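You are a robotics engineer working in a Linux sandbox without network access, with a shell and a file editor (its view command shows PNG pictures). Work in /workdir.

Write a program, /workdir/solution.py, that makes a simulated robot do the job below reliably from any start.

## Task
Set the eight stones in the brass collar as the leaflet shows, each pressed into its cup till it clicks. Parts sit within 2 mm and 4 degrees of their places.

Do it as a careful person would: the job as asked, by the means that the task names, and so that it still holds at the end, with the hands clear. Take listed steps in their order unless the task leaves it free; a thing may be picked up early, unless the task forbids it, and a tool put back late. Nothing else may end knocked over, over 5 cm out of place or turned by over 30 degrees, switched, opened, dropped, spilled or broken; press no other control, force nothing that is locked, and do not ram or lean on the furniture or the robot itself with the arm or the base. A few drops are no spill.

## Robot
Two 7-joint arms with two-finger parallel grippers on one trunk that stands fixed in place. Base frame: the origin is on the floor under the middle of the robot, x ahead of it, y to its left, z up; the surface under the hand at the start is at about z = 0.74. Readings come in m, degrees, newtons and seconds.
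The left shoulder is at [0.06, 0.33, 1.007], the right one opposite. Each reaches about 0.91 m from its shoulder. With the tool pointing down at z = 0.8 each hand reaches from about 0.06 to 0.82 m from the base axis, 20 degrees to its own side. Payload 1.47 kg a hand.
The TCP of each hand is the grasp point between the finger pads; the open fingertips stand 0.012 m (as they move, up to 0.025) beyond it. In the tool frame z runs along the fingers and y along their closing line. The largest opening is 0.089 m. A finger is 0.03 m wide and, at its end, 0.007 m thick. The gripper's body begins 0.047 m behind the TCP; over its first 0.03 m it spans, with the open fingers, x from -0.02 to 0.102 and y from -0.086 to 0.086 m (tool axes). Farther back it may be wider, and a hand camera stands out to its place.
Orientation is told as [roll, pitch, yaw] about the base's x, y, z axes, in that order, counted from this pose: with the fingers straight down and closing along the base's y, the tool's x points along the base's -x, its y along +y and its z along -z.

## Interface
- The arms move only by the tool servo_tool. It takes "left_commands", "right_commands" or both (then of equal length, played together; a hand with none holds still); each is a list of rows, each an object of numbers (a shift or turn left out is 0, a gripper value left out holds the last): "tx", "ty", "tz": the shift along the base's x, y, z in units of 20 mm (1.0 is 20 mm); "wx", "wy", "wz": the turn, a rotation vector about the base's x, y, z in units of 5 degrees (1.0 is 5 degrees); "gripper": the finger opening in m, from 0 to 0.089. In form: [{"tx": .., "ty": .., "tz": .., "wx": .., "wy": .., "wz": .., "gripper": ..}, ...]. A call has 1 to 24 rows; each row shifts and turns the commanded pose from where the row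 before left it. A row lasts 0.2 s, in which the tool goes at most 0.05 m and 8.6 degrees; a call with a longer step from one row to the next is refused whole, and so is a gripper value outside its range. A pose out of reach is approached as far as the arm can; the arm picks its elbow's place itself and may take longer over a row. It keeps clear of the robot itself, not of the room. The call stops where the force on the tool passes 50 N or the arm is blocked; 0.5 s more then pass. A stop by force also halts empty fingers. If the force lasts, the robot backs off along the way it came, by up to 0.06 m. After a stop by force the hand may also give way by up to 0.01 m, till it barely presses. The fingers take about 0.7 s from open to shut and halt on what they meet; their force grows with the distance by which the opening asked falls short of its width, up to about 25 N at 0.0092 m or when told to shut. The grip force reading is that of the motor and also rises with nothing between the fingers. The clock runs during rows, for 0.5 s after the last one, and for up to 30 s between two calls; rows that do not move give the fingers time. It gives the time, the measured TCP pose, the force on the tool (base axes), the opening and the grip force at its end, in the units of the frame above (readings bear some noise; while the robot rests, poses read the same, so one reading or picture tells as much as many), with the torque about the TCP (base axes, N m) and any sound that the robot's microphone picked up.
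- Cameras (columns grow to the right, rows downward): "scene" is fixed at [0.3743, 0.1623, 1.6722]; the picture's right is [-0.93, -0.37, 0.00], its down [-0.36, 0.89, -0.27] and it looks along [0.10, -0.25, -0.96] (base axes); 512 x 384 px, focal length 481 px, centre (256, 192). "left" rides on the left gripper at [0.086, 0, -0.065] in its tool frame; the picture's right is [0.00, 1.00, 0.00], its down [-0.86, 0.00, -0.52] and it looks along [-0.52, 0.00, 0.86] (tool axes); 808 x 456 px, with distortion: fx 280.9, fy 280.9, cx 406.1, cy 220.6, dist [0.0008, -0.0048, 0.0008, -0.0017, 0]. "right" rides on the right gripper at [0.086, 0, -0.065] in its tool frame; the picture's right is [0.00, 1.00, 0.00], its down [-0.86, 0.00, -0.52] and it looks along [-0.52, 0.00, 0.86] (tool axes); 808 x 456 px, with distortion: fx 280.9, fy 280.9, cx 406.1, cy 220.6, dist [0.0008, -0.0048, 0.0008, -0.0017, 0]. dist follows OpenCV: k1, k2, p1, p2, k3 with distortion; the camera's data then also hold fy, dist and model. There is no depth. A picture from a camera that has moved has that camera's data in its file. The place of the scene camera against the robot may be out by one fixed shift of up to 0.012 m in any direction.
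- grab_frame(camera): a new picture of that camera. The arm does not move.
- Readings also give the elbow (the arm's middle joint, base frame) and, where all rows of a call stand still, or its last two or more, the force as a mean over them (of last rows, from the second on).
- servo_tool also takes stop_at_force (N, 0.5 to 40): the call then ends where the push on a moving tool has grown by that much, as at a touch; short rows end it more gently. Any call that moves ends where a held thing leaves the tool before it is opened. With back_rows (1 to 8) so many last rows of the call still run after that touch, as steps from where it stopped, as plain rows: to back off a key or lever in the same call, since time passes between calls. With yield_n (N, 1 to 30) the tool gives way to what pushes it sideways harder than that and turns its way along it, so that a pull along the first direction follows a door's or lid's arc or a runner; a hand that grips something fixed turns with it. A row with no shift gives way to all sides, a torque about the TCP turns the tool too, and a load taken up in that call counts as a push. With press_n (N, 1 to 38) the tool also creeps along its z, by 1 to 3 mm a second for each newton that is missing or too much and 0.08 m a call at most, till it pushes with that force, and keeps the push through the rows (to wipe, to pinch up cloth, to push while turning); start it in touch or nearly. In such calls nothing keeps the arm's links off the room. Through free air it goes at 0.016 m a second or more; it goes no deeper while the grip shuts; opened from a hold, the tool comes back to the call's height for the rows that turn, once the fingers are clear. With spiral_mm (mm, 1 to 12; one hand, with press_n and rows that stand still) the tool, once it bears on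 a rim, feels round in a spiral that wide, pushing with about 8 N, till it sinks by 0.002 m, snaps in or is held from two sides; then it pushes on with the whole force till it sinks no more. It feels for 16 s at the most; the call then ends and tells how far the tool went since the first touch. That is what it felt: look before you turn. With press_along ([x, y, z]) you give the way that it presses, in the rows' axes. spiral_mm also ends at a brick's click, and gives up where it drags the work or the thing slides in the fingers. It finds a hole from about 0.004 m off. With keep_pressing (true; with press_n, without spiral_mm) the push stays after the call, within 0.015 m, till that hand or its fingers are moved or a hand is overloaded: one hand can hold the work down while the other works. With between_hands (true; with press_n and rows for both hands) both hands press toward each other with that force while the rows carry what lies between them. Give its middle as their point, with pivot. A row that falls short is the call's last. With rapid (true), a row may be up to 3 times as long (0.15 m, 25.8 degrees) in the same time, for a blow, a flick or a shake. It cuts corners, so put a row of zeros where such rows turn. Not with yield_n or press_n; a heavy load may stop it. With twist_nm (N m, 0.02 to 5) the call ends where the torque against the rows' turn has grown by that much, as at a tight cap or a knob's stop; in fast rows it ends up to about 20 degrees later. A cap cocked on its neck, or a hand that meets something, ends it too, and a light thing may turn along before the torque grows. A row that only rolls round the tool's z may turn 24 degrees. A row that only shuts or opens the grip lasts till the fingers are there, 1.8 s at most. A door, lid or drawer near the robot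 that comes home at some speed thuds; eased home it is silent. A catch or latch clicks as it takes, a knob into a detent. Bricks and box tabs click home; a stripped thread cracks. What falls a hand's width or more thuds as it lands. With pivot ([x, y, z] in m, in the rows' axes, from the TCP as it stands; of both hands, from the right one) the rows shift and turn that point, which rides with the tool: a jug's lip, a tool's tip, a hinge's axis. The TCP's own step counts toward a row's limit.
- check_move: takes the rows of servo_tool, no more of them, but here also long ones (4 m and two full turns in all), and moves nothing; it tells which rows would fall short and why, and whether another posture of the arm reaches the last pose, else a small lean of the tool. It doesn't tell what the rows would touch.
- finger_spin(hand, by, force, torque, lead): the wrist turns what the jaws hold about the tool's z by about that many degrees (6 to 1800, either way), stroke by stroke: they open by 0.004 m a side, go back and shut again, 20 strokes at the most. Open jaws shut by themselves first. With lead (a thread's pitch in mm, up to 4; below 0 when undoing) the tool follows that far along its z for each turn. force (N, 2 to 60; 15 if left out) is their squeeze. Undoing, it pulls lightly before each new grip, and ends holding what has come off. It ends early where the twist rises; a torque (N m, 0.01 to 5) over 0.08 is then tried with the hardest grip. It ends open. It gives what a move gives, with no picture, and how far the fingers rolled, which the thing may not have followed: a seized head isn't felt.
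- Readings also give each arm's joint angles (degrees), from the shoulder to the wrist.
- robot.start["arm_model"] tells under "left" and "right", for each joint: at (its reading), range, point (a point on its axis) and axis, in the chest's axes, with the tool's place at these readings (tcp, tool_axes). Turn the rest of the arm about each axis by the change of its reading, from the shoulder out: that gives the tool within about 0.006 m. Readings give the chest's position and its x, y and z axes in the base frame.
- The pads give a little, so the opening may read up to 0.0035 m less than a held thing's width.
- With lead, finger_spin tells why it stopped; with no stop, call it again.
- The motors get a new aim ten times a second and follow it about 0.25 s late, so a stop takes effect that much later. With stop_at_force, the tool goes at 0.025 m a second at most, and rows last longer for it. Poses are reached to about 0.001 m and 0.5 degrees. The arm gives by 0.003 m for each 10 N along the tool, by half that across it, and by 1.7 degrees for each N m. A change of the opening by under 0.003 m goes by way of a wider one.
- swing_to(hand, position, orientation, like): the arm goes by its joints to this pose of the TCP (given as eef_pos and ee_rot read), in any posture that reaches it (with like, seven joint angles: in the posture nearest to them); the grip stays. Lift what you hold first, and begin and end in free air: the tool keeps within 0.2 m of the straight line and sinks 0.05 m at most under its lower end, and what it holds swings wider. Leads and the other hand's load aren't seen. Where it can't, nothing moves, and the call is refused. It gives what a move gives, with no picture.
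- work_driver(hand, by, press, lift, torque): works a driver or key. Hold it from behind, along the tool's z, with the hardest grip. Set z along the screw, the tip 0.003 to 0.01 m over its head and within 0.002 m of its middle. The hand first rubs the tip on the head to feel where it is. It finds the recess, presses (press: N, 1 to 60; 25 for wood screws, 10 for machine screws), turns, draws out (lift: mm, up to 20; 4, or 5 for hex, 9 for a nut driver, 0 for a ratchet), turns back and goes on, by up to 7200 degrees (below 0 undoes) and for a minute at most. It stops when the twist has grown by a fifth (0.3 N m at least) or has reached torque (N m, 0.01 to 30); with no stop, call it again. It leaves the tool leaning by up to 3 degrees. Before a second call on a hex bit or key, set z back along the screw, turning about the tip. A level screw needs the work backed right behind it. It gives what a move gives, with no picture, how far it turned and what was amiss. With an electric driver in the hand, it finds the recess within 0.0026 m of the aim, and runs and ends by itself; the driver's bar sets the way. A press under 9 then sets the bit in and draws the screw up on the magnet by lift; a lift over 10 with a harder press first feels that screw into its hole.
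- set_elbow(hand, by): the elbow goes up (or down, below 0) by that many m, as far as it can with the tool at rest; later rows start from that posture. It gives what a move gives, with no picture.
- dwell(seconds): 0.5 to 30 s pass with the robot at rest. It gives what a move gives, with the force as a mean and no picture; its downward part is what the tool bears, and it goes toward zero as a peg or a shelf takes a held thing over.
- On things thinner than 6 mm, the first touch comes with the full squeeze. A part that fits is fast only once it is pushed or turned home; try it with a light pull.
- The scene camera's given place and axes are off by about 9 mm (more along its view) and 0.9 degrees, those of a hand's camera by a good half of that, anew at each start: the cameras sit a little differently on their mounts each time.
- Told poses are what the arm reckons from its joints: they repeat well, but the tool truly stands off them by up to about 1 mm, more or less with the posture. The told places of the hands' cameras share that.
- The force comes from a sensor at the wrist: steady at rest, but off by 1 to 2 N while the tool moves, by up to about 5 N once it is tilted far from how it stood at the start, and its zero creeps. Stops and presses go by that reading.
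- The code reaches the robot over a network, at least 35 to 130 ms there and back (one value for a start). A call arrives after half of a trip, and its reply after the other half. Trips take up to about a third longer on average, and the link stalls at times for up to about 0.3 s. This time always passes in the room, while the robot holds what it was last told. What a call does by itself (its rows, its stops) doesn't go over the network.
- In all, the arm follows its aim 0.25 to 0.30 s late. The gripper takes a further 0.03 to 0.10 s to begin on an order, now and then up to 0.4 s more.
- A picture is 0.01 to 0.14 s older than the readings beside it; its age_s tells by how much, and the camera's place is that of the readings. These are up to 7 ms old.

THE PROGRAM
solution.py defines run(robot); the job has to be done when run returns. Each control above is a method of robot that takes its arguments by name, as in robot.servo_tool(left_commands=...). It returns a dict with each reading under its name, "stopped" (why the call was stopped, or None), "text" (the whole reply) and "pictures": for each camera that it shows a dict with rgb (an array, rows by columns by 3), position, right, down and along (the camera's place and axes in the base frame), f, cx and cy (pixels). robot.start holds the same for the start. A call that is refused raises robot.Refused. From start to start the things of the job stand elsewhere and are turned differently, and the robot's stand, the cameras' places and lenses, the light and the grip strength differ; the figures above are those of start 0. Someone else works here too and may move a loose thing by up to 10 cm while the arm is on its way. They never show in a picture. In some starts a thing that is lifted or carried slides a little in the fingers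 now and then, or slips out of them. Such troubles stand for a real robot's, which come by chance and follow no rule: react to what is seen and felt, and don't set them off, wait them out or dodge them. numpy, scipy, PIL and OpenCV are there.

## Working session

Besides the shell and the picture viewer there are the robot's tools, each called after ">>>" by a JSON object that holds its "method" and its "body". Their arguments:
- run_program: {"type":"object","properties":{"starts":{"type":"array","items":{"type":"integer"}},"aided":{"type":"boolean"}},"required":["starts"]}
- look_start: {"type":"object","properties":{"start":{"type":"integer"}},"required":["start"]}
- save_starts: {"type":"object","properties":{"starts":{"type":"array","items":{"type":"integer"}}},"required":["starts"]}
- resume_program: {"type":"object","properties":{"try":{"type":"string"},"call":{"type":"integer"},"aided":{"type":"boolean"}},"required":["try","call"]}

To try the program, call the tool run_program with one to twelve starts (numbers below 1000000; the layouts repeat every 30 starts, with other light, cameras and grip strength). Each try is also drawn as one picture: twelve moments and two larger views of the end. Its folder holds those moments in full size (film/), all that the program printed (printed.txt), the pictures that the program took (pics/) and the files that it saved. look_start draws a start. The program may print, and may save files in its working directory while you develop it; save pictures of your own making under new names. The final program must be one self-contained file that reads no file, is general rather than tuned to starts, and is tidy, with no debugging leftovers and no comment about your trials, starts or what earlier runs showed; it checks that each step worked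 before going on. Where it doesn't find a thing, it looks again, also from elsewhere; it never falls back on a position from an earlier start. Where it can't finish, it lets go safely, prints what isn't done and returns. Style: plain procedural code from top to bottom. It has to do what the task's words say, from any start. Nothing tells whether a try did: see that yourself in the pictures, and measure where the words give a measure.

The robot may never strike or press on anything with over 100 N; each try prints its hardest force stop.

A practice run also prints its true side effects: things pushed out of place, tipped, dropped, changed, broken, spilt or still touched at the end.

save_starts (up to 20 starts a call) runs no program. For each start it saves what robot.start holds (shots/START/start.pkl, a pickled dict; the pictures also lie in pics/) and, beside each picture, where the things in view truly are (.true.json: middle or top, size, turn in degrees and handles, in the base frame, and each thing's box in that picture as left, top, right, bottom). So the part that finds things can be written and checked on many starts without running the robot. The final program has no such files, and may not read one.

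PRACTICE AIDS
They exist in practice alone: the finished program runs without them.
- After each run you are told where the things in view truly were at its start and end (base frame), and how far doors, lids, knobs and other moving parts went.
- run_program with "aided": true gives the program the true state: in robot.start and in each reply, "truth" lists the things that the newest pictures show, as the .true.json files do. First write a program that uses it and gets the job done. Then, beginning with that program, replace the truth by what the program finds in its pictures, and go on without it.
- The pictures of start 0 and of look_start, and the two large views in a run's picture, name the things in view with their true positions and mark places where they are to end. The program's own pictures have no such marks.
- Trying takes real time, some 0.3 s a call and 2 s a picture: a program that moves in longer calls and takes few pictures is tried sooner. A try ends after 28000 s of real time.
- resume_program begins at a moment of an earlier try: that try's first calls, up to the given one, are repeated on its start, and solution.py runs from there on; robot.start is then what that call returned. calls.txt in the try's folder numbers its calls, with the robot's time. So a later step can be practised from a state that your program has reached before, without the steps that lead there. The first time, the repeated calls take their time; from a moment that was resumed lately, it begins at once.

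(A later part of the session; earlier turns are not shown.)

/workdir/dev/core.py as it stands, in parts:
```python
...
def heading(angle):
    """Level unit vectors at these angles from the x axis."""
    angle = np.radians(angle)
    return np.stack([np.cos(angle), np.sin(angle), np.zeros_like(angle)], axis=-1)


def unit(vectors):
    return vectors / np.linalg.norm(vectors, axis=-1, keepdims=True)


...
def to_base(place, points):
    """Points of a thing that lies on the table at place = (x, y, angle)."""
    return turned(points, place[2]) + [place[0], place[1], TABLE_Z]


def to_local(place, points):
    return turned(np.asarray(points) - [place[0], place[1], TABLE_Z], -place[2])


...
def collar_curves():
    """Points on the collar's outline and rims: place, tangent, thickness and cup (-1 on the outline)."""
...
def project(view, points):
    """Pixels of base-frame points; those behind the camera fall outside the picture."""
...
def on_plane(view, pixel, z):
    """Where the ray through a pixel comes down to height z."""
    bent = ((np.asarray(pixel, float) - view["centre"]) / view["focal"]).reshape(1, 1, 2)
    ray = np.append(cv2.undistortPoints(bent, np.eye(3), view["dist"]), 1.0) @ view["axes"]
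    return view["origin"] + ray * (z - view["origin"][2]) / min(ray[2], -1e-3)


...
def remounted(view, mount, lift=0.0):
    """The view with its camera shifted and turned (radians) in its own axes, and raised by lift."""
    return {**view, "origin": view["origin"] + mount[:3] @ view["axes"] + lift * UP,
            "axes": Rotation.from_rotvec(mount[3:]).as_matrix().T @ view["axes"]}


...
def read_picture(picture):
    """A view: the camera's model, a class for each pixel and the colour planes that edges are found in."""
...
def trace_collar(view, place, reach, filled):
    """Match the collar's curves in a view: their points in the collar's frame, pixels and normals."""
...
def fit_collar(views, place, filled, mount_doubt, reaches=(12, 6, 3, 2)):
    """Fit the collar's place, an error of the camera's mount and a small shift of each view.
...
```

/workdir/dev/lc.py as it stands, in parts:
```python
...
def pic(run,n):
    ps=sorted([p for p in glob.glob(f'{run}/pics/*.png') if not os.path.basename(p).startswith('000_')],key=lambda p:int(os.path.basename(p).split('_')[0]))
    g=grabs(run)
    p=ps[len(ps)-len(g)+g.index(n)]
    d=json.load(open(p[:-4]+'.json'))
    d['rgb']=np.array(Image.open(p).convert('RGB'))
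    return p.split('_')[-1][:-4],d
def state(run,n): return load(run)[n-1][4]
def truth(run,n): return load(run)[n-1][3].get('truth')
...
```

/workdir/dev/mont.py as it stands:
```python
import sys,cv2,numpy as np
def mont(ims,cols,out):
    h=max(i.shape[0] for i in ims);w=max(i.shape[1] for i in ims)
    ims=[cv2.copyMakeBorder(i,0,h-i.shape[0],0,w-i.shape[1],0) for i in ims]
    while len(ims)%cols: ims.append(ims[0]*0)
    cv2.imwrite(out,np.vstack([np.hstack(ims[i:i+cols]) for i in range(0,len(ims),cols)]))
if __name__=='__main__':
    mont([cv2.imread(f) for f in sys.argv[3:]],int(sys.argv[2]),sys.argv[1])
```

```bash
cd /workdir/dev && cat p4.py; cat build.sh; cat mis.py
```

```text
# ---------------------------------------------------------------- looking round

def raw_view(job, hand):
    """Let the arm come to rest, and take a picture."""
    job["reading"] = job["robot"].dwell(seconds=0.5)
    job["sounds"] += str(job["reading"].get("heard", ""))
    return read_picture(job["robot"].grab_frame(camera=hand)["pictures"][hand])


def look(job, hand):
    return remounted(raw_view(job, hand), job["mount"][hand])


def update_collar(job, view):
    """Measure the collar in a view, seeking it afresh if it has been moved. Gives the fit, or None."""
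    doubt = [0.0007] * 3 + [0.003] * 3
    fit = None if job["collar"] is None else fit_collar([view], job["collar"], job["filled"], doubt)
    if fit is None:
        place = spot_collar(view)
        fit = None if place is None else fit_collar([view], place, job["filled"], doubt)
    if fit is not None:
        job["collar"] = fit["place"]
        note('collar', fit['place'] * [1000, 1000, 1], fit['mount'] * 1000, fit['edges'], fit['miss'])  # DEV
    else: note('collar NOT FOUND')  # DEV
    return fit


def update_stones(job, view):
    """Bring the list of loose stones up to date with a view."""
    def gone(stone):
        around = stone["foot"] + 0.007 * UP + np.vstack([r * heading(np.arange(0.0, 360.0, 30.0)) for r in (0.003, 0.01)])
        return (labels_at(view, project(view, around)) == TABLE).all()

    def is_set(kind, foot):
        return any(CUPS[cup][0] == kind and level_distance(foot, to_base(job["collar"], cup_floor(cup))) < 0.014
                   for cup in job["filled"])

    earlier = [stone for stone in job["loose"] if not gone(stone)]
    fresh = []
    for kind, foot in spot_stones(view, job["collar"]):
        if is_set(kind, foot) or leaflet_distance(job["leaflet"], np.linspace(foot, view["origin"], 40)).min() < -0.005:
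            continue
        stone = {"kind": kind, "foot": foot, "range": np.linalg.norm(foot - view["origin"])}
        same = [old for old in earlier if old["kind"] == kind
                and level_distance(old["foot"], foot) < 0.008 + 0.025 * (old["range"] + stone["range"])]
        earlier = [old for old in earlier if not any(old is match for match in same)]
        fresh.append(min([stone, *same], key=lambda seen: seen["range"] + 0.05 * (seen is not stone)))
    job["loose"] = fresh + earlier


def lookouts():
    """Hands and poses from which the table is searched, the widest views first."""
    for pose in ((0.45, 0.2, 1.06, 5.0, 0.0), (0.58, 0.25, 1.06, 30.0, 0.0), (0.45, 0.02, 0.95, 0.0, 0.0),
                 (0.42, 0.22, 0.92, 20.0, -10.0), (0.52, 0.25, 0.93, 80.0, 0.0), (0.64, 0.25, 1.07, 60.0, 0.0)):
        for hand in SIDE:
            yield hand, mirrored(hand, pose)


def first_survey(job):
    """Find the leaflet and the collar. Gives the pictures that were used, with their hands, or None."""
    shots = [(hand, read_picture(job["robot"].start["pictures"][hand])) for hand in SIDE]
    for count, (hand, pose) in enumerate(lookouts()):
        if job["leaflet"] is not None:
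            travel(job, hand, pose)
        elif pose[2] > TABLE_Z + LEAFLET_HEIGHT + 0.04:
            rise(job, hand, LEAFLET_HEIGHT + 0.02)
            move(job, hand, pose)
        else:
            continue
        shots.append((hand, raw_view(job, hand)))
        if count % 2 == 0:
            continue
        if job["leaflet"] is None:
            job["leaflet"] = spot_leaflet([view for _, view in shots])
        fits = []
        for _, view in shots[-2:]:
            place = spot_collar(view)
            fits.append(None if place is None else fit_collar([view], place, [], [0.005] * 3 + [0.01] * 3))
        if any(fits):
            job["collar"] = max(filter(None, fits), key=lambda fit: fit["edges"])["place"]
        if job["collar"] is not None and job["leaflet"] is not None:
            return shots
    return None


def collar_viewpoint(job, hand, twist):
    """A pose, with the wrist wound by about twist, from which the whole collar is seen close up, or None."""
    middle = to_base(job["collar"], [0.04, 0.0, 0.0])
    poses, prices = [], []
    for turn, height, back, aside in itertools.product((0, -15, 15), (0.09, 0.13, 0.18), (-0.04, 0, 0.04, 0.08),
                                                       np.arange(-0.15, 0.16, 0.05)):
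        yaw = bearing(hand, middle) + SIDE[hand] * (twist + turn)
        if -0.3 * height < back < 1.1 * height - 0.07:
            poses.append([*(middle + height * UP + turned([0.02 - back, aside, 0.0], yaw)), yaw, 0.0])
            prices.append(0.02 * abs(turn) + 30 * (height + abs(back) + abs(aside)))
    prices = np.array(prices) + pose_prices(job, hand, np.array(poses))
    return np.array(poses[np.argmin(prices)]) if np.isfinite(prices.min()) else None


def calibrate(job, hand):
    """Learn how a hand's camera sits on its mount from views of the collar from several sides."""
    doubt = [0.005] * 3 + [0.01] * 3
    for _ in range(3):
        views = []
        for twist in (35, 100, 165):
            pose = collar_viewpoint(job, hand, twist)
            if pose is None or not travel(job, hand, pose, WIDE_OPEN):
                continue
            view = raw_view(job, hand)
            place = spot_collar(view)
            if place is not None:
                job["collar"] = place
                views.append(view)
        fit = fit_collar(views, job["collar"], job["filled"], doubt, (20, 12, 6, 3, 2)) if views else None
        if fit is not None:
            job["mount"][hand], job["collar"] = fit["mount"], fit["place"]
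            note('cal', hand, len(views), fit['place'] * [1000, 1000, 1], fit['mount'] * 1000, fit['edges'], fit['miss'], [np.linalg.norm(remounted(a, fit['mount'])['origin'] - b['origin']) * 1000 for a, b in zip(views, fit['views'])])  # DEV
            return True
        note('CAL FAILED')  # DEV
    return False


def bare_table(views):
    """Points in the middle of the table, well inside its edge."""
    spots = table_grid((0.34, -0.24), (0.68, 0.25), 0.02).reshape(-1, 3)
    shown = [np.any([labels_at(view, project(view, spots - [back, 0.0, 0.0])) == TABLE for view in views], axis=0)
             for back in (0.0, 0.02, 0.04, 0.06)]
    return spots[np.all(shown, axis=0)]


def all_found(job):
    return all(sum(stone["kind"] == kind for stone in job["loose"]) >= len(free_cups(job, kind)) for kind in RADIUS)


def look_round(job, hand):
    """Look with an empty hand, and note where the collar and the loose stones are."""
    view = look(job, hand)
    update_collar(job, view)
    update_stones(job, view)


def look_from_above(job, hand):
    rise(job, hand)
    set_fingers(job, hand, WIDE_OPEN)
    rise(job, hand, 0.09)
    look_round(job, hand)


def search(job):
    """Look at the table from one place after another till every stone is accounted for."""
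    close_ups = [(hand, collar_viewpoint(job, hand, twist)) for hand in SIDE for twist in (50, 165)]
    places = list(lookouts())
    for hand, pose in places[:2] + close_ups + places[2:]:
        if pose is not None and np.isfinite(pose_prices(job, hand, pose[None])[0]) and travel(job, hand, pose, WIDE_OPEN):
            note('SEARCH', hand, pose)  # DEV
            look_round(job, hand)
            if all_found(job):
                return


# ---------------------------------------------------------------- handling a stone

def nearest_loose(job, kind, foot, within):
    near = [stone for stone in job["loose"] if stone["kind"] == kind and level_distance(stone["foot"], foot) < within]
    return min(near, key=lambda stone: level_distance(stone["foot"], foot), default=None)


def forget(job, stone):
    job["loose"] = [other for other in job["loose"] if other is not stone]


def examine(job, plan, trust):
    """Look closely at the planned stone from three sides, and note just how it lies."""
    hand, stone, kind = plan["hand"], plan["stone"], plan["stone"]["kind"]
    above = shifted(plan["pick"], HOVER_HEIGHT * UP)
    sides = np.array([shifted(above, turned([0.0, aside, 0.0], above[3])) + [0.0, 0.0, 0.0, turn, 0.0]
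                      for aside, turn in ((0.09, 0.0), (-0.09, 0.0), (0.0, 60.0), (0.0, -60.0))])
    prices = pose_prices(job, hand, sides) + [0.0, 0.0, 0.4, 0.4]
    views = []
    for pose in [*(sides[side] for side in np.argsort(prices)[:2] if np.isfinite(prices[side])), above]:
        travel(job, hand, pose, 2 * RADIUS[kind] + PICK_GAP)
        views.append(look(job, hand))
        update_stones(job, views[-1])
        stone = nearest_loose(job, kind, stone["foot"], 0.025)
        if stone is None:
            note('GONE')  # DEV
            return
    fit = fit_lie(views, kind, stone["foot"], RIM_TOP * on_collar(job, stone), trust)
    if fit["cover"] < 0.4:
        note('PHANTOM')  # DEV
        forget(job, stone)
    elif fit["doubt"] < 1.6:
        stone.update(foot=fit["foot"], axis=fit["axis"], range=0.0)


def pick(job, plan):
    """Take the planned stone. Gives its foot in the camera's frame, or None if it is not in the hand."""
    hand, stone, pose, kind = plan["hand"], plan["stone"], plan["pick"], plan["stone"]["kind"]
    width = 2 * RADIUS[kind]
    forget(job, stone)
    if not (travel(job, hand, shifted(pose, CARRY_HEIGHT * UP), width + PICK_GAP)
            and move(job, hand, pose, 0.005, stop_at_force=5)):
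        return None
    seen = fit_stone([look(job, hand)], kind, stone["foot"], stone["axis"])
    note('low', (seen['foot'] - stone['foot']) @ tool_axes(pose) * 1000, seen['miss'], seen['cover'])  # DEV
    if seen["cover"] < 0.4 or level_distance(seen["foot"], stone["foot"]) > 0.003:
        return None
    settle(job, hand, shifted(pose, seen["foot"] - stone["foot"]), 0.0008)
    set_fingers(job, hand, width + 0.004)
    set_fingers(job, hand, 0.0)
    view = look(job, hand)
    held = fit_stone([view], kind, seen["foot"], stone["axis"])
    note('held', job['reading'][hand + '_width'], (held['foot'] - measured_pose(job, hand)[0]) @ tool_axes(pose) * 1000, (held['foot'] - seen['foot']) @ tool_axes(pose) * 1000, held['miss'], held['cover'])  # DEV
    by_its_wall = -0.004 < job["reading"][hand + "_width"] - width < 0.002
    if not carries(job, hand) or not (by_its_wall or plan["cup"] is None):
        release(job, hand)
        return None
    return {"kind": kind, "foot": view["axes"] @ (held["foot"] - view["origin"])}


def put_down(job, hand, pose):
    """Stand the stone on the table, if it is still in the hand."""
    if carries(job, hand):
        travel(job, hand, shifted(pose, CARRY_HEIGHT * UP))
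    if carries(job, hand):
        low = hand_pose(job, hand)
        low[2] = pose[2] - 0.001
        move(job, hand, low, 0.003, stop_at_force=4)
        release(job, hand)


def line_up(job, hand, held, cup):
    """Look at the held stone, which may have slid down, and at its cup. Gives the pose that seats it, or None."""
    fit = update_collar(job, look(job, hand))
    if fit is None or not carries(job, hand):
        return None
    view, pose = fit["views"][0], hand_pose(job, hand)
    gripped = view["origin"] + held["foot"] @ view["axes"]
    stone = fit_stone([view], held["kind"], gripped, reach=(1, 8), free=(0, 0, 1))
    note('inhand', (stone['foot'] - gripped)[2] * 1000, stone['miss'], stone['cover'], 'to cup', (cup_place(job, cup) - stone['foot']) @ tool_axes(pose) * 1000)  # DEV
    return shifted(pose, cup_place(job, cup) - stone["foot"])


def bring_over_cup(job, plan, held):
    """Hold the stone just over its cup, following the collar if it is moved. Gives the seating pose, or None."""
    hand, cup = plan["hand"], plan["cup"]
    for _ in range(3):
        poses, prices = grip_options(job, hand, plan["grip"], held, cup_place(job, cup), RELEASE_GAP)
        prices += 0.001 * np.abs(poses[:, 3] - hand_pose(job, hand)[3])
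        planned = poses[np.argmin(prices)]
        if prices.min() >= CRAMPED or not travel(job, hand, shifted(planned, CARRY_HEIGHT * UP)):
            return None
        pose = line_up(job, hand, held, cup)
        if pose is not None and level_distance(pose, planned) < 0.006:
            move(job, hand, shifted(pose, 0.007 * UP), 0.005, stop_at_force=5)
            pose = line_up(job, hand, held, cup)
        if pose is None or level_distance(pose, planned) < 0.006:
            return pose
    return None


def insert(job, plan, held):
    """Carry the held stone to its cup and press it in. Tells whether it clicked."""
    hand, job["sounds"] = plan["hand"], ""
    for nudge in (0.0, 0.0012, -0.0012):
        pose = bring_over_cup(job, plan, held)
        if pose is None or "snap" in job["sounds"]:
            return "snap" in job["sounds"]
        pose = shifted(pose, nudge * heading(pose[3]))
        settle(job, hand, shifted(pose, 0.006 * UP))
        for depth in (0.003, 0.006, 0.009):
            if not carries(job, hand):
                return False
            move(job, hand, shifted(pose, -depth * UP), 0.0015)
            note('press', depth, job['sounds'], (measured_pose(job, hand)[0] - pose[:3]) * 1000, job['reading'][hand + '_ft_force'])  # DEV
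            if "snap" in job["sounds"]:
                return True
            if hand_pose(job, hand)[2] > pose[2] + 0.0025:
                break
    return False


def press_from_above(job, plan, cup):
    """Push on a stone that lies in its cup with the shut fingertips. Tells whether it has clicked."""
    hand, pose = plan["hand"], plan["pick"]
    top = cup_place(job, cup) + (STONE_WALL + DOME_RISE * RADIUS[CUPS[cup][0]]) * UP
    touch = shifted(pose, top - plan["stone"]["foot"] - plan["grip"][2] * UP)
    if travel(job, hand, shifted(touch, 0.02 * UP)):
        set_fingers(job, hand, 0.0)
        move(job, hand, shifted(touch, -0.005 * UP), 0.002, stop_at_force=10)
        rise(job, hand)
    note('PRESSED FROM ABOVE', job['sounds'])  # DEV
    return "snap" in job["sounds"]


def seated(job, hand, cups):
    """Those of these cups in which the hand's camera shows the right stone in its place."""
    fit = update_collar(job, look(job, hand))
    if fit is None:
        return []
    stones = [fit_stone(fit["views"], CUPS[cup][0], cup_place(job, cup), sunk=0.003) for cup in cups]
    note('seated', [(cup, level_distance(s['foot'], cup_place(job, cup)) * 1000, s['miss'], s['cover']) for cup, s in zip(cups, stones)])  # DEV
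    return [cup for cup, stone in zip(cups, stones)
            if stone["cover"] > 0.3 and level_distance(stone["foot"], cup_place(job, cup)) < 0.002]


def set_stone(job, kind):
    """Set one stone of this kind. Gives its cup, or None if that could not be done."""
    trust = 0.3
    for _ in range(30):
        if not all_found(job):
            search(job)
        plan = best_plan(job, kind)
        if plan is None:
            return None
        hand, stone = plan["hand"], plan["stone"]
        note('PLAN', NAME[kind], hand, plan['cup'], plan['grip'], plan['price'], plan['pick'], plan['put'])  # DEV
        if "axis" not in stone:
            examine(job, plan, trust)
            continue
        for cup in free_cups(job, kind):
            if level_distance(stone["foot"], cup_place(job, cup)) < 0.004 and press_from_above(job, plan, cup):
                forget(job, stone)
                return cup
        held = pick(job, plan)
        trust = trust if held is None else 0.0
        if held is not None and plan["cup"] is None:
            put_down(job, hand, plan["put"])
        elif held is not None and insert(job, plan, held):
            release(job, hand)
            if seated(job, hand, [plan["cup"]]):
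                return plan["cup"]
        else:
            note('FAILED', 'insert' if held else 'pick')  # DEV
            trust = -0.2 if carries(job, hand) else trust
            put_down(job, hand, plan["pick"])
        look_from_above(job, hand)
    return None


# ---------------------------------------------------------------- the job

def get_bearings(job):
    """Find the leaflet, the collar and the stones, and calibrate the cameras. Tells whether that worked."""
    shots = first_survey(job)
    if shots is None:
        return False
    rest(job, "right")
    for hand in SIDE:
        calibrate(job, hand)
    views = [remounted(view, job["mount"][hand]) for hand, view in shots]
    leaflet = spot_leaflet(views)
    job["leaflet"] = job["leaflet"] if leaflet is None else leaflet
    job["bare"] = bare_table(views)
    for view in views:
        update_stones(job, view)
    note('loose', [(NAME[s['kind']], s['foot'][:2] * 1000) for s in job['loose']])  # DEV
    return True


def inspect(job):
    """Look the finished collar over. Gives the cups whose stone is not seen in its place."""
    unseen = list(job["filled"])
    for hand, twist in itertools.product(sorted(SIDE, key=lambda hand: hand != job["busy"]), (50, 165)):
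        pose = collar_viewpoint(job, hand, twist)
        if unseen and pose is not None and travel(job, hand, pose, WIDE_OPEN):
            seen = seated(job, hand, unseen)
            unseen = [cup for cup in unseen if cup not in seen]
    return unseen


def set_all(job):
    for kind, _, _ in CUPS:
        job["sounds"] = ""
        cup = set_stone(job, kind)
        if cup is None:
            return
        job["filled"].append(cup)
    for cup in inspect(job):
        print(f"A {NAME[CUPS[cup][0]]} stone clicked, but was not seen in its cup at the end.")


def clear_hands(job):
    """Stand a stone that is still held on the table, and take the working hand away."""
    hand = job["busy"]
    if hand is not None and carries(job, hand):
        pose = hand_pose(job, hand)
        pose[2] = TABLE_Z + FINGER_END + 0.003
        put_down(job, hand, pose)
    if hand is not None:
        rest(job, hand)


def run(robot):
    robot = wrap(robot)  # DEV
    job = {"robot": robot, "reading": robot.start, "sounds": "", "busy": None, "leaflet": None, "collar": None,
           "loose": [], "filled": [], "mount": dict.fromkeys(SIDE, np.zeros(6)), "shut": dict.fromkeys(SIDE, False)}
    job["aim"] = {hand: measured_pose(job, hand) for hand in SIDE}
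    robot.job = job  # DEV
    try:
        if get_bearings(job):
            mischief(job)  # DEV
            set_all(job)
        else:
            print("The collar or the leaflet was not found.")
    except robot.Refused as refusal:
        print("The robot refused a move:", refusal)
    clear_hands(job)
    missing = [NAME[kind] for cup, (kind, _, _) in enumerate(CUPS) if cup not in job["filled"]]
    print("Stones not set: " + ", ".join(missing) if missing else "All eight stones have clicked into their cups.")
cd /workdir/dev
cat p1.py p2.py p3.py p4.py > all.py
(cat all.py; echo; echo "def note(*a): pass") > core.py
if [ "$1" = final ]; then grep -v '# DEV$' all.py > ../solution.py; else (cat all.py; echo; cat devlog.py mis.py; echo "MODE=[$1]"; echo "SPREAD=${2:-0.008}") > ../solution.py; fi
python3 -m py_compile ../solution.py

def mischief(job):
    """dev only: tip stones over / drop them on the collar"""
    import random
    rnd=random.Random(int(abs(job['collar'][0])*1e6))
    def ready(kind):
        for _ in range(4):
            p=best_plan(job,kind)
            if p is None: return None
            if 'axis' in p['stone']: return p['stone']
            examine(job,p,.3)
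    def carry(p):
        if np.isfinite(p['price']) and pick(job,p) is not None: put_down(job,p['hand'],p['put'])
        look_from_above(job,job['busy'])
    for kind,what in MODE:
        s=ready(kind)
        if s is None: continue
        note('MISCHIEF',NAME[kind],what)
        if what in('side','dome'):
            p=plan_stop_over(job,s,[(16.,-.002,.0012,0.)],TIPPED_GRIP);carry(p)
            if what=='dome':
                s=nearest_loose(job,kind,p['put'][:3],.08)
                if s is None: continue
                examine(job,plan_stone(job,s),0);s=nearest_loose(job,kind,p['put'][:3],.08)
                if s is None or s.get('axis',UP)[2]!=0: continue
                p=plan_stone({**job,'loose':[o for o in job['loose'] if o is not s]},{**s,'axis':-s['axis']});p['stone']=s;carry(p)
        else:
            goal=cup_place(job,what)+[rnd.uniform(-1,1)*SPREAD,rnd.uniform(-1,1)*SPREAD,.022]
            p=plan_carry(job,s,goal,SETTING_GRIPS)
            if np.isfinite(p['price']) and pick(job,p) is not None:
                travel(job,p['hand'],p['put']);release(job,p['hand'])
            look_from_above(job,job['busy'])
    note('MISCHIEF over')
```

```bash
cd /workdir/dev && cat devlog.py lc.py rep.py t8.py t7.py ed.py; ls ../runs; ls ../runs/010_start4 | head
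```

```text
import pickle,numpy as np,time
N=[0]
def fmt(a):
    if isinstance(a,(float,np.floating)): return f'{a:.3f}'.rstrip('0') if abs(a)<1 else f'{a:.1f}'
    if isinstance(a,(list,tuple,np.ndarray)): return '['+' '.join(fmt(x) for x in a)+']'
    return str(a)
def note(*a):
    with open('notes.txt','a') as f: f.write(f'{N[0]} '+' '.join(fmt(x) for x in a)+'\n')
class wrap:
    def __init__(s,r): s.r=r;s.start=r.start;s.Refused=r.Refused;s.job=None
    def __getattr__(s,n):
        def f(**k):
            N[0]+=1
            r=getattr(s.r,n)(**k)
            d={a:b for a,b in r.items() if a!='pictures'}
            j={a:b for a,b in s.job.items() if a in('mount','collar','filled','leaflet','loose')} if n=='grab_frame' else None
            with open('calls.pkl','ab') as fh: pickle.dump((N[0],n,k,d,j),fh)
            if n not in('grab_frame','set_elbow','dwell'):
                ex=[l for l in r['text'].split('\n') if not l.startswith(('t:','left_','right_','chest','left joints','right joints','stops so far','hardest'))]
                if ex and ex!=['heard: snap']: note('   !',n,[e[:150] for e in ex])
            return r
        return f
import pickle,numpy as np,json,glob,os,functools
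from PIL import Image
np.set_printoptions(precision=3,suppress=True,linewidth=170)
@functools.lru_cache(None)
def load(run):
    out=[]
    with open(run+'/calls.pkl','rb') as f:
        while True:
            try: out.append(pickle.load(f))
            except EOFError: break
    return out
def grabs(run): return [c[0] for c in load(run) if c[1]=='grab_frame']
def pic(run,n):
    ps=sorted([p for p in glob.glob(f'{run}/pics/*.png') if not os.path.basename(p).startswith('000_')],key=lambda p:int(os.path.basename(p).split('_')[0]))
    g=grabs(run)
    p=ps[len(ps)-len(g)+g.index(n)]
    d=json.load(open(p[:-4]+'.json'))
    d['rgb']=np.array(Image.open(p).convert('RGB'))
    return p.split('_')[-1][:-4],d
def state(run,n): return load(run)[n-1][4]
def truth(run,n): return load(run)[n-1][3].get('truth')
def reading(run,n):
    return [c[3] for c in load(run)[:n] if c[1]!='grab_frame' and 't' in c[3]][-1]
from lc import *
import sys,re,core as K
from collections import Counter
for i in range(int(sys.argv[1]),int(sys.argv[2])+1):
  for R in sorted(glob.glob(f"../runs/{i:03d}_*")):
    C=load(R);L=open(R+'/notes.txt').read().split('\n')
    ev=[]
    for l in L:
        for k in('NOT FOUND','FAILED insert','FAILED pick','CAL FAILED','GONE','SEARCH','PRESSED','left the tool','leant','blocked','out of reach','inhand None','held 0','low None','seated [None','PHANTOM','MISCHIEF'):
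            if k in l and not(k=='held 0' and 'None' not in l): ev.append(l.split()[0]+':'+k)
        if ' press ' in l and 'snap' not in l: ev.append(l.split()[0]+':nosnap')
        if ' stone [' in l and 'None' in l: ev.append(l.split()[0]+':stoneNone')
    e=max((c[3]['left_elbow'][1],c[0]) for c in C if 't' in c[3])
    heard=Counter(c[3]['heard'] for c in C if c[3].get('heard'))
    print(R[8:],len(C),'elbow',e,dict(heard),'| '+'; '.join(ev[:26]))
from lc import *
import core as K, cv2,sys
from mont import mont
R='../runs/'+sys.argv[1]
PAL=np.array([[0,0,0],[90,130,90],[255,255,255],[220,170,30],[255,0,0],[0,220,220],[170,0,220],[0,200,0],[0,0,255],[99,99,99]],np.uint8)
ims=[]
for n in map(int,sys.argv[2:]):
    h,d=pic(R,n); j=state(R,n)
    v=K.remounted(K.read_picture(d),j['mount'][h])
    im=d['rgb'][...,::-1].copy()
    if j['collar'] is not None:
        m=K.trace_collar(v,j['collar'],3,j['filled'])
        print(n,'doubt',K.collar_doubt(v,j['collar']),len(m[0]),np.median(np.abs(K.collar_misses(v,j['collar'],m))) if len(m[0]) else None)
        for p in K.project(v,K.to_base(j['collar'],K.collar_curves()[0])): cv2.circle(im,tuple(np.round(p).astype(int).tolist()),0,(255,0,0),-1)
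        for p in m[1]: cv2.circle(im,tuple(np.round(p).astype(int).tolist()),1,(0,0,255),-1)
    ims+=[im,PAL[v['labels']][...,::-1]]
mont(ims,2,'a.png')
from core import *
import core,pickle,time,json,sys
np.set_printoptions(suppress=True,precision=2,linewidth=170)
def mkjob(s):
    st=pickle.load(open(f'../shots/{s}/start.pkl','rb'));T={}
    for c in ['scene','left','right']:
        for t in json.load(open(f'../shots/{s}/pics/000_{c}.true.json'))['things']: T[(t['name'],tuple(t['centre']))]=t
    T=list(T.values());V=[read_picture(st['pictures'][c]) for c in('left','right')]
    t=[t for t in T if 'collar' in t['name']][0];C=np.r_[(t['centre']-.034*heading(t['yaw']-90))[:2],t['yaw']-90]
    loose=[{'kind':k,'foot':np.r_[t['centre'][:2],.74],'range':.3} for t in T for k in NAME if 'stone' in t['name'] and t['name'].startswith(NAME[k])]
    return {'collar':C,'leaflet':spot_leaflet(V),'bare':bare_table(V),'loose':loose,'filled':[],'busy':'right'}
if __name__=='__main__':
  for s in range(30):
    job=mkjob(s);out=f'{s} {len(job["loose"])} vp '+''.join('x' if collar_viewpoint(job,h,t) is None else '.' for h in SIDE for t in (35,100,165))+' ';t0=time.time()
    for kind,_,_ in CUPS:
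        for _ in range(4):
            p=best_plan(job,kind)
            if p is None: out+='NONE ';break
            job['busy']=p['hand'];out+=f"{p['hand'][0]}{p['price']:.1f}"+(f"t{p['grip'][0]:.0f}" if p['grip'][0] else '')
            if p['cup'] is None:
                out+='>';tip=p['put'][:3]+tool_axes(p['put'])@[p['grip'][1],0,FINGER_END];p['stone']['foot']=np.r_[tip[:2],.74];p['stone']['axis']=UP
            else: forget(job,p['stone']);job['filled'].append(p['cup']);out+=' ';break
    print(out,f'{time.time()-t0:.0f}s')
def sub(f,a,b):
    s=open(f).read(); assert s.count(a)==1,(f,a,s.count(a)); open(f,'w').write(s.replace(a,b))
def fn(f,name,new):
    import re
    s=open(f).read()
    m=re.search(r'^def '+name+r'\(.*?(?=^\S|\Z)',s,re.S|re.M); assert m,name
    open(f,'w').write(s[:m.start()]+(new.strip('\n')+'\n\n\n' if new.strip() else '')+s[m.end():])
002_start1
004_start0
005_start0
006_start0
007_start0
008_start1
008_start17
008_start23
008_start7
009_start4
009_start5
010_start4
010_start5
calls.pkl
calls.txt
film
film.png
notes.txt
pics
printed.txt
solution.py
```

```bash
cd /workdir/runs && grep -n -E "PLAN|collar|inhand|press|seated" 010_start4/notes.txt | tail -75 | cut -c1-210
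```

```text
144:534 PLAN green left 5 [0. -0.007 0.005 0.5] 0.875 [0.335 -0.057 0.77 15.2 0.] [0.386 0.016 0.772 106.5 0.]
146:543 PLAN green left 5 [0. -0.007 0.005 0.5] 0.875 [0.336 -0.057 0.77 15.3 0.] [0.386 0.016 0.772 106.5 0.]
149:556 collar [440.2 89.5 173.7] [0. 0.014 -0.024 -1.0 -1.2 -0.749] 66 0.274
150:556 inhand -0.503 0.736 0.708 to cup [2.0 -1.4 27.5]
151:559 collar NOT FOUND
154:569 collar [439.4 88.3 172.9] [-0.001 0.135 -0.222 0.763 -1.3 -0.798] 174 0.254
155:569 PLAN green left 5 [0. -0.007 0.005 0.5] 0.875 [0.337 -0.054 0.77 15.6 0.] [0.385 0.016 0.772 106.5 0.]
157:579 PLAN green left None [0. 0.011 0.007 2.5] 5.6 [0.412 0.188 0.772 60.4 0.] [0.449 0.087 0.772 38.7 0.]
159:590 PLAN green left 5 [0. -0.007 0.005 0.5] 0.875 [0.338 -0.054 0.77 15.7 0.] [0.385 0.016 0.772 106.5 0.]
162:604 collar [440.1 89.2 173.7] [0. -0.033 0.055 -1.2 -1.3 -0.764] 67 0.287
163:604 inhand -0.465 0.743 0.617 to cup [1.5 -2.0 27.8]
164:607 collar NOT FOUND
167:617 collar [439.5 88.1 172.9] [-0. 0.081 -0.133 1.2 -2.0 -1.2] 180 0.251
168:617 PLAN green left 5 [0. -0.007 0.005 0.5] 0.875 [0.339 -0.052 0.77 15.9 0.] [0.386 0.016 0.772 106.5 0.]
170:628 PLAN green left 5 [0. -0.007 0.005 0.5] 0.875 [0.339 -0.052 0.77 15.9 0.] [0.386 0.016 0.772 106.5 0.]
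173:642 collar [440.1 89.4 173.8] [0. -0.011 0.018 -1.2 -1.4 -0.804] 71 0.273
174:642 inhand -0.373 0.7 0.608 to cup [0.621 -1.0 28.5]
175:645 collar NOT FOUND
178:655 collar [439.5 88.3 172.9] [-0. 0.049 -0.083 0.922 -1.5 -0.892] 178 0.239
179:655 PLAN green left 5 [0. -0.007 0.005 0.5] 0.875 [0.339 -0.052 0.77 16.0 0.] [0.386 0.016 0.772 106.5 0.]
181:665 PLAN green left 5 [0. -0.007 0.005 0.5] 0.875 [0.34 -0.052 0.77 16.0 0.] [0.386 0.016 0.772 106.5 0.]
184:678 collar [440.3 89.4 173.8] [-0. 0.081 -0.135 -1.5 -1.6 -0.949] 68 0.294
185:678 inhand -0.606 0.715 0.8 to cup [1.7 -1.7 27.1]
186:681 collar NOT FOUND
189:691 collar [439.4 88.3 172.9] [-0.001 0.085 -0.14 1.2 -1.5 -0.92] 175 0.242
190:691 PLAN green left 5 [0. -0.007 0.005 0.5] 0.875 [0.339 -0.052 0.77 15.9 0.] [0.386 0.016 0.772 106.5 0.]
192:701 PLAN green left 5 [0. -0.007 0.005 0.5] 0.875 [0.34 -0.052 0.77 16.1 0.] [0.386 0.016 0.772 106.5 0.]
195:714 collar [440.1 89.5 173.8] [0. -0.011 0.018 -1.8 -1.2 -0.706] 71 0.292
196:714 inhand -0.25 0.75 0.725 to cup [1.8 -2.5 29.1]
197:717 collar NOT FOUND
199:727 collar [439.6 88.0 172.9] [-0. 0.052 -0.087 0.7 -1.9 -1.2] 171 0.24
200:727 PLAN green left 5 [0. -0.007 0.005 0.5] 0.875 [0.338 -0.052 0.77 15.8 0.] [0.386 0.016 0.772 106.5 0.]
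202:737 PLAN green left 5 [0. -0.007 0.005 0.5] 0.875 [0.338 -0.052 0.77 15.9 0.] [0.386 0.016 0.772 106.5 0.]
205:750 collar [440.2 89.3 173.7] [0. 0.026 -0.043 -0.974 -1.4 -0.846] 66 0.3
206:750 inhand -0.468 0.714 0.675 to cup [1.2 -1.7 27.6]
207:753 collar NOT FOUND
210:763 collar [439.7 88.3 172.9] [-0.001 0.103 -0.173 0.738 -1.1 -0.681] 177 0.246
211:763 PLAN green left 5 [0. -0.007 0.005 0.5] 0.875 [0.336 -0.051 0.77 15.8 0.] [0.386 0.016 0.772 106.5 0.]
213:773 PLAN green left 5 [0. -0.007 0.005 0.5] 0.875 [0.337 -0.05 0.77 15.8 0.] [0.386 0.016 0.772 106.5 0.]
216:786 collar [440.1 89.4 173.7] [0. 0.042 -0.071 -1.4 -1.7 -0.995] 67 0.329
217:786 inhand -0.304 0.691 0.725 to cup [1.4 -1.6 27.7]
218:789 collar NOT FOUND
221:799 collar [439.5 88.2 172.9] [-0.001 0.131 -0.217 0.809 -1.0 -0.628] 170 0.25
222:799 PLAN green left 5 [0. -0.007 0.005 0.5] 0.875 [0.337 -0.052 0.77 15.7 0.] [0.386 0.016 0.772 106.5 0.]
224:809 PLAN green left 5 [0. -0.007 0.005 0.5] 0.875 [0.337 -0.051 0.77 15.8 0.] [0.386 0.016 0.772 106.5 0.]
227:821 collar [440.3 89.4 173.6] [-0. 0.037 -0.062 -1.5 -1.2 -0.695] 72 0.34
228:821 inhand -0.267 0.644 0.692 to cup [0.081 -0.966 28.5]
229:824 collar NOT FOUND
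232:834 collar [439.5 88.2 173.0] [-0. 0.084 -0.14 1.3 -1.9 -1.1] 175 0.246
233:834 PLAN green left 5 [0. -0.007 0.005 0.5] 0.875 [0.337 -0.05 0.77 15.9 0.] [0.386 0.016 0.772 106.5 0.]
235:844 PLAN green left 5 [0. -0.007 0.005 0.5] 0.875 [0.338 -0.049 0.77 16.0 0.] [0.386 0.016 0.772 106.5 0.]
238:860 collar [439.9 89.5 173.8] [-0.001 0.055 -0.091 -1.5 -1.3 -0.746] 67 0.278
239:860 inhand -0.596 0.793 0.8 to cup [1.9 -1.8 28.3]
240:863 collar NOT FOUND
242:873 collar [439.8 88.3 172.9] [-0.001 0.103 -0.172 0.715 -1.4 -0.862] 172 0.248
243:873 PLAN green left 5 [0. -0.007 0.005 0.5] 0.875 [0.338 -0.049 0.77 16.1 0.] [0.386 0.016 0.772 106.5 0.]
245:883 PLAN green left 5 [0. -0.007 0.005 0.5] 0.874 [0.339 -0.049 0.77 16.1 0.] [0.386 0.016 0.772 106.5 0.]
248:896 collar [440.2 89.5 173.7] [-0. 0.029 -0.048 -1.6 -1.1 -0.655] 65 0.275
249:896 inhand 0.006 0.727 0.675 to cup [1.6 -1.8 28.8]
250:899 collar NOT FOUND
252:909 collar [439.6 88.3 172.9] [-0. 0.042 -0.07 0.79 -1.7 -1.0] 175 0.236
253:909 PLAN green left 5 [0. -0.007 0.005 0.5] 0.874 [0.341 -0.049 0.77 16.3 0.] [0.386 0.016 0.772 106.5 0.]
255:919 PLAN green left 5 [0. -0.007 0.005 0.5] 0.874 [0.341 -0.049 0.77 16.4 0.] [0.386 0.016 0.772 106.5 0.]
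258:931 collar [439.9 89.4 173.7] [0. -0.016 0.025 -1.4 -1.3 -0.763] 67 0.29
259:931 inhand -0.372 0.734 0.75 to cup [0.987 -1.9 27.7]
260:934 collar NOT FOUND
262:944 collar [439.5 88.3 172.9] [-0.001 0.091 -0.151 0.234 -1.3 -0.806] 178 0.249
263:944 PLAN green left 5 [0. -0.007 0.005 0.5] 0.874 [0.343 -0.048 0.77 16.6 0.] [0.386 0.016 0.772 106.5 0.]
265:954 PLAN green left 5 [0. -0.007 0.005 0.5] 0.874 [0.343 -0.048 0.77 16.7 0.] [0.386 0.016 0.772 106.5 0.]
268:967 collar [440.1 89.5 172.7] [-0. 0.096 -0.162 -1.3 0.076 0.048] 111 0.257
270:971 collar [440.0 89.4 172.7] [-0. 0.112 -0.188 -2.1 -0.017 -0.006] 174 0.233
271:971 PLAN green right 5 [0. 0.007 0.005 0.5] 0.928 [0.407 -0.011 0.77 -28.6 0.] [0.39 0.021 0.772 -27.4 0.]
274:985 PLAN green right None [0. -0.01 0.003 0.] 4.3 [0.393 -0.011 0.768 7.1 0.] [0.43 -0.034 0.766 -55.3 -62.0]
278:1005 collar [439.5 89.5 172.9] [0.001 0.537 0.879 -0.764 -2.6 1.6] 156 0.257
279:1005 PLAN green right 5 [0. 0.007 0.005 0.5] 0.609 [0.428 -0.029 0.77 -31.9 0.] [0.39 0.021 0.772 -30.4 0.]
```

```bash
cd /workdir/dev && sh build.sh && rm -f a.png && python3 t8.py 010_start4 556 559
```

```text
556 doubt 0.0 88 1.0000000000000084
559 doubt 0.0 45 0.9999999999999937
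```

View /workdir/dev/a.png

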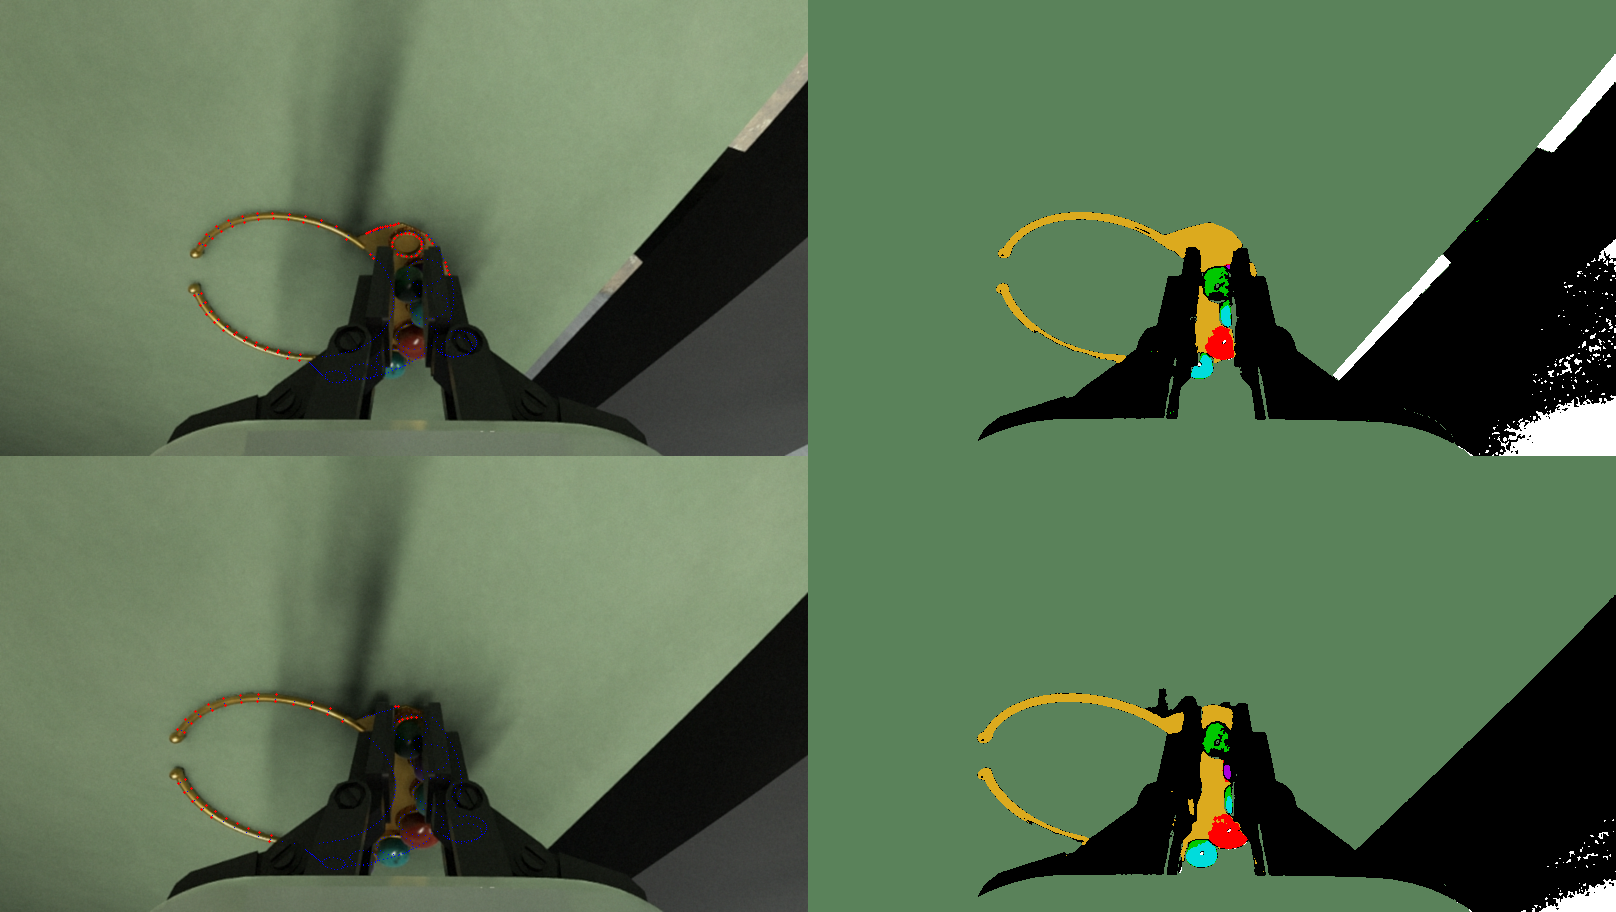

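```bash
cd /workdir/dev && cat > t12.py <<'E'
from lc import *
import core as K, cv2,sys
from mont import mont
R='../runs/'+sys.argv[1]
ims=[]
for n in map(int,sys.argv[2:]):
    h,d=pic(R,n); j=state(R,n)
    v=K.remounted(K.read_picture(d),j['mount'][h])
    t=[t for t in truth(R,n) if 'collar' in t['name']][0];C=np.r_[(t['centre']-.034*K.heading(t['yaw']-90))[:2],t['yaw']-90]
    print('truth',C*[1000,1000,1],'prev',j['collar']*[1000,1000,1])
    for reaches in ((12,6,3,2),(3,3,2)):
        f=K.fit_collar([v],j['collar'],j['filled'],[.0007]*3+[.003]*3,reaches)
        if f is None: print(None);continue
        print(reaches,f['place']*[1000,1000,1],f['edges'],f['miss'])
        w=f['views'][0]
        Z=7;x0,y0=345,205
        im=cv2.resize(np.clip(d['rgb'][y0:y0+70,x0:x0+110,::-1]*1.7,0,255).astype(np.uint8),None,fx=Z,fy=Z,interpolation=cv2.INTER_CUBIC)
        m=K.trace_collar(w,f['place'],2,j['filled'])
        q=lambda p:tuple(np.round((p-[x0,y0]+.5)*Z).astype(int).tolist())
        for p in K.project(w,K.to_base(f['place'],K.collar_curves()[0])): cv2.circle(im,q(p),2,(255,0,0),-1)
        for p in m[1]: cv2.circle(im,q(p),2,(0,0,255),-1)
        ims.append(im)
mont(ims,2,'a.png')
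E
rm -f a.png; python3 t12.py 010_start4 556 604
```

```text
truth [ 440.747   88.856 -187.   ] prev [439.517  88.276 172.934]
(12, 6, 3, 2) [440.198  89.475 173.731] 66 0.2736553573334668
(3, 3, 2) [440.184  89.443 173.695] 68 0.268950424548027
truth [ 440.747   88.856 -187.   ] prev [439.402  88.306 172.895]
(12, 6, 3, 2) [440.081  89.164 173.688] 67 0.2868621271297104
(3, 3, 2) [440.106  89.237 172.86 ] 68 0.34811355998515137
```

View /workdir/dev/a.png

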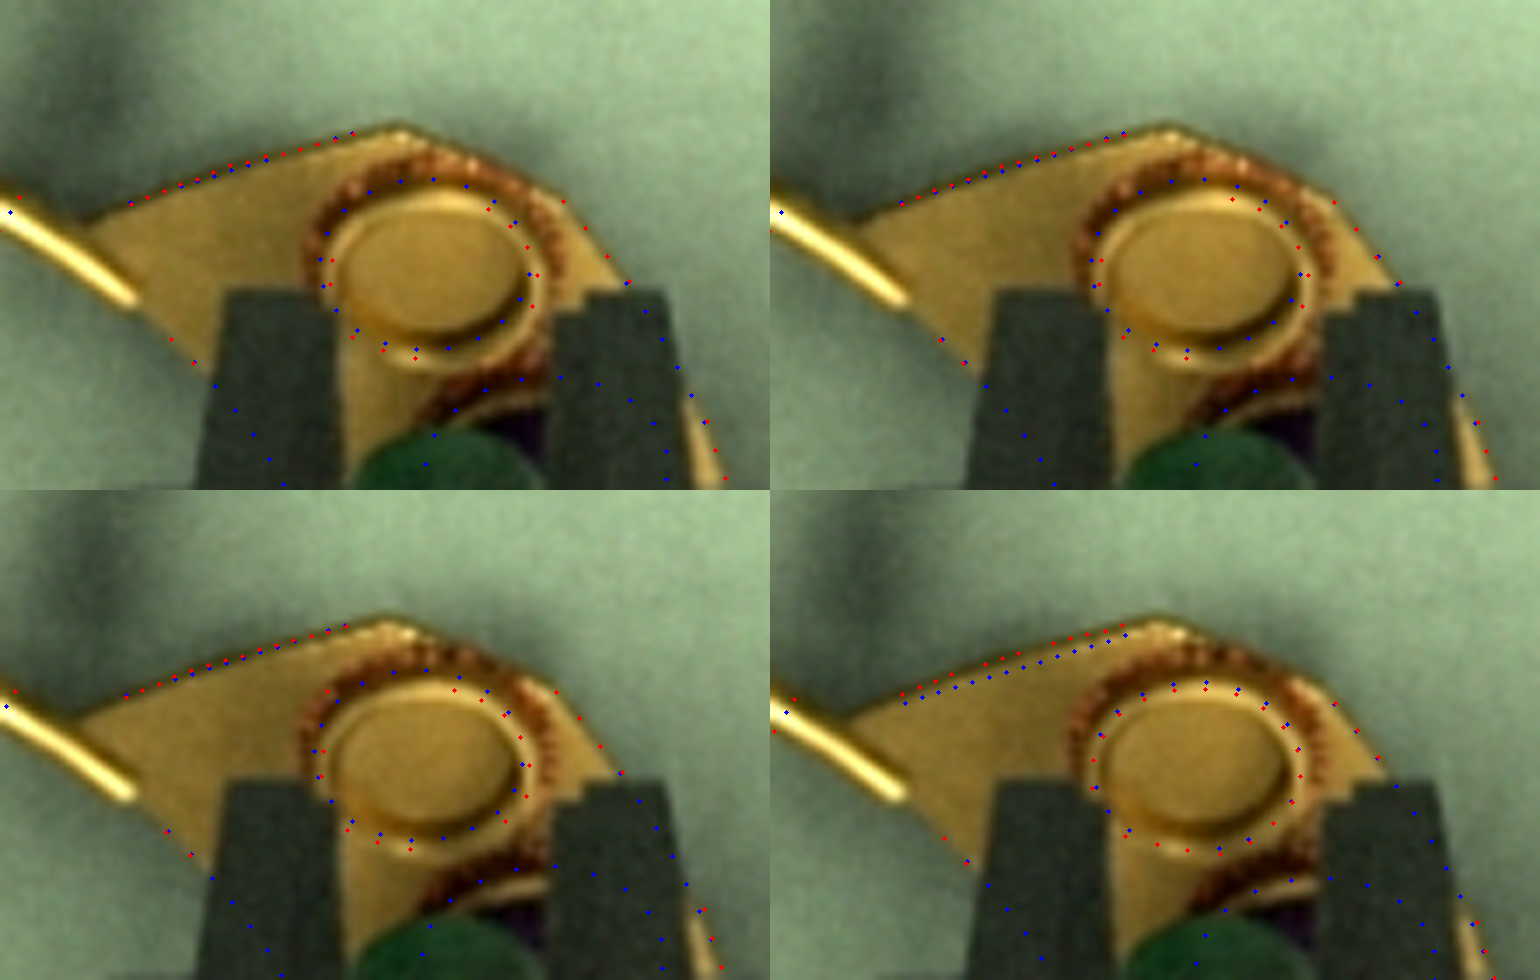

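```bash
cd /workdir/dev && cat > t13.py <<'E'
from lc import *
import core as K, cv2,sys,re,pickle
from multiprocessing import Pool
P,T,TH,CU=K.collar_curves()
sizes=[44,24,24,14,14,30,12,12,12,12]+[20]*8
G=np.repeat(np.arange(len(sizes)),sizes)
def one(a):
    R,n=a
    h,d=pic(R,n); j=state(R,n)
    if j['collar'] is None: return None
    v=K.remounted(K.read_picture(d),j['mount'][h])
    f=K.fit_collar([v],j['collar'],j['filled'],[.0007]*3+[.003]*3)
    if f is None or f['edges']<120: return None
    w=f['views'][0]
    if w['origin'][2]>0.95: return None
    pts,px,nr=K.trace_collar(w,f['place'],3,j['filled'])
    out=[]
    for p,q in zip(pts,px):
        i=np.argmin(np.linalg.norm(P-p,axis=1))
        if TH[i]>0: continue
        o=np.cross(K.UP,T[i]);
        a_=K.project(w,K.to_base(f['place'],np.array([p,p+1e-4*T[i],p+1e-4*o])))
        nrm=(a_[1]-a_[0])[::-1]*[-1,1]
        if nrm@(a_[2]-a_[0])<0:o=-o
        g=K.to_local(f['place'],K.on_plane(w,q,.74+p[2]))
        ray=K.unit(K.to_local(f['place'],w['origin'])-p)
        out.append((G[i],i,o@ray/ray[2],(g-p)@o*1000))
    return out
if __name__=='__main__':
    jobs=[]
    for R in sorted(glob.glob('../runs/00[789]_*')+glob.glob('../runs/010_*')):
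        for l in open(R+'/notes.txt'):
            m=re.match(r'(\d+) collar \[',l)
            if m: jobs.append((R,int(m[1])))
    print(len(jobs))
    with Pool(8) as p: r=[x for x in p.map(one,jobs) if x]
    A=np.array(sum(r,[]));np.save('edge.npy',A)
    bins=[-3,-1,-.6,-.3,0,.3,.6,1,3]
    print(len(r),bins)
    for g in (0,1,2,3,4,5,10,11,13,15,16,17):
        B=A[A[:,0]==g]
        print(g,' '.join(f'{np.median(B[(B[:,2]>a)&(B[:,2]<=b),3]):6.2f}({((B[:,2]>a)&(B[:,2]<=b)).sum():4d})' for a,b in zip(bins,bins[1:])))
E
nproc; time python3 t13.py 2>&1 | grep -v -i warn
```

```text
2
248
  return _methods._mean(a, axis=axis, dtype=dtype,
  ret = ret.dtype.type(ret / rcount)
199 [-3, -1, -0.6, -0.3, 0, 0.3, 0.6, 1, 3]
0   0.00(  12)  -0.00( 451)  -0.13(1842)  -0.13(1834)   0.00(1009)   0.24( 667)   0.61( 856)   1.36( 968)
1  -0.00( 331)  -0.00( 275)  -0.00( 344)  -0.11( 747)  -0.00( 626)   0.00(  86)   0.34(   4)    nan(   0)
2  -0.74( 213)  -0.00( 171)  -0.00( 284)  -0.00( 648)  -0.00( 954)   0.16( 428)   0.50( 258)    nan(   0)
3   0.34( 216)   0.40( 458)   0.60( 350)   0.37( 292)   0.61( 148)   0.82( 154)   1.90( 412)   2.52(   8)
4   0.21( 666)   0.30( 429)   0.39( 154)   0.26( 266)   0.20( 182)   1.27(  42)   2.01( 196)    nan(   0)
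5    nan(   0)   0.00( 198)   0.12( 791)  -0.00( 987)   0.11( 773)   0.20( 349)   0.24( 302)   1.54( 175)
10  -0.00(  74)   0.00(  39)  -0.15(  41)   0.14(  59)  -0.12(  92)  -0.26( 122)  -0.58(  52)  -0.33(  56)
11  -0.00(  96)  -0.22(  99)   0.00( 235)   0.00( 306)  -0.00( 304)  -0.14( 214)  -0.34(  97)  -0.33( 131)
13  -0.00(  92)  -0.33( 249)   0.00( 400)   0.00( 427)   0.00( 429)  -0.14( 325)  -0.35( 182)  -0.23( 141)
15  -0.23(  59)  -0.00( 298)   0.00( 401)   0.00( 394)  -0.00( 400)  -0.00( 416)  -0.22( 295)   0.00( 110)
16  -0.80(  26)  -0.00( 187)  -0.00( 262)  -0.00( 311)  -0.10( 294)  -0.13( 260)  -0.25( 234)  -0.40( 253)
17  -0.00(  42)  -0.33( 115)  -0.13( 355)   0.00( 727)  -0.00( 567)  -0.16( 252)  -0.87( 217)  -0.55( 201)
real	0m32.761s
user	1m1.688s
sys	0m2.566s
```

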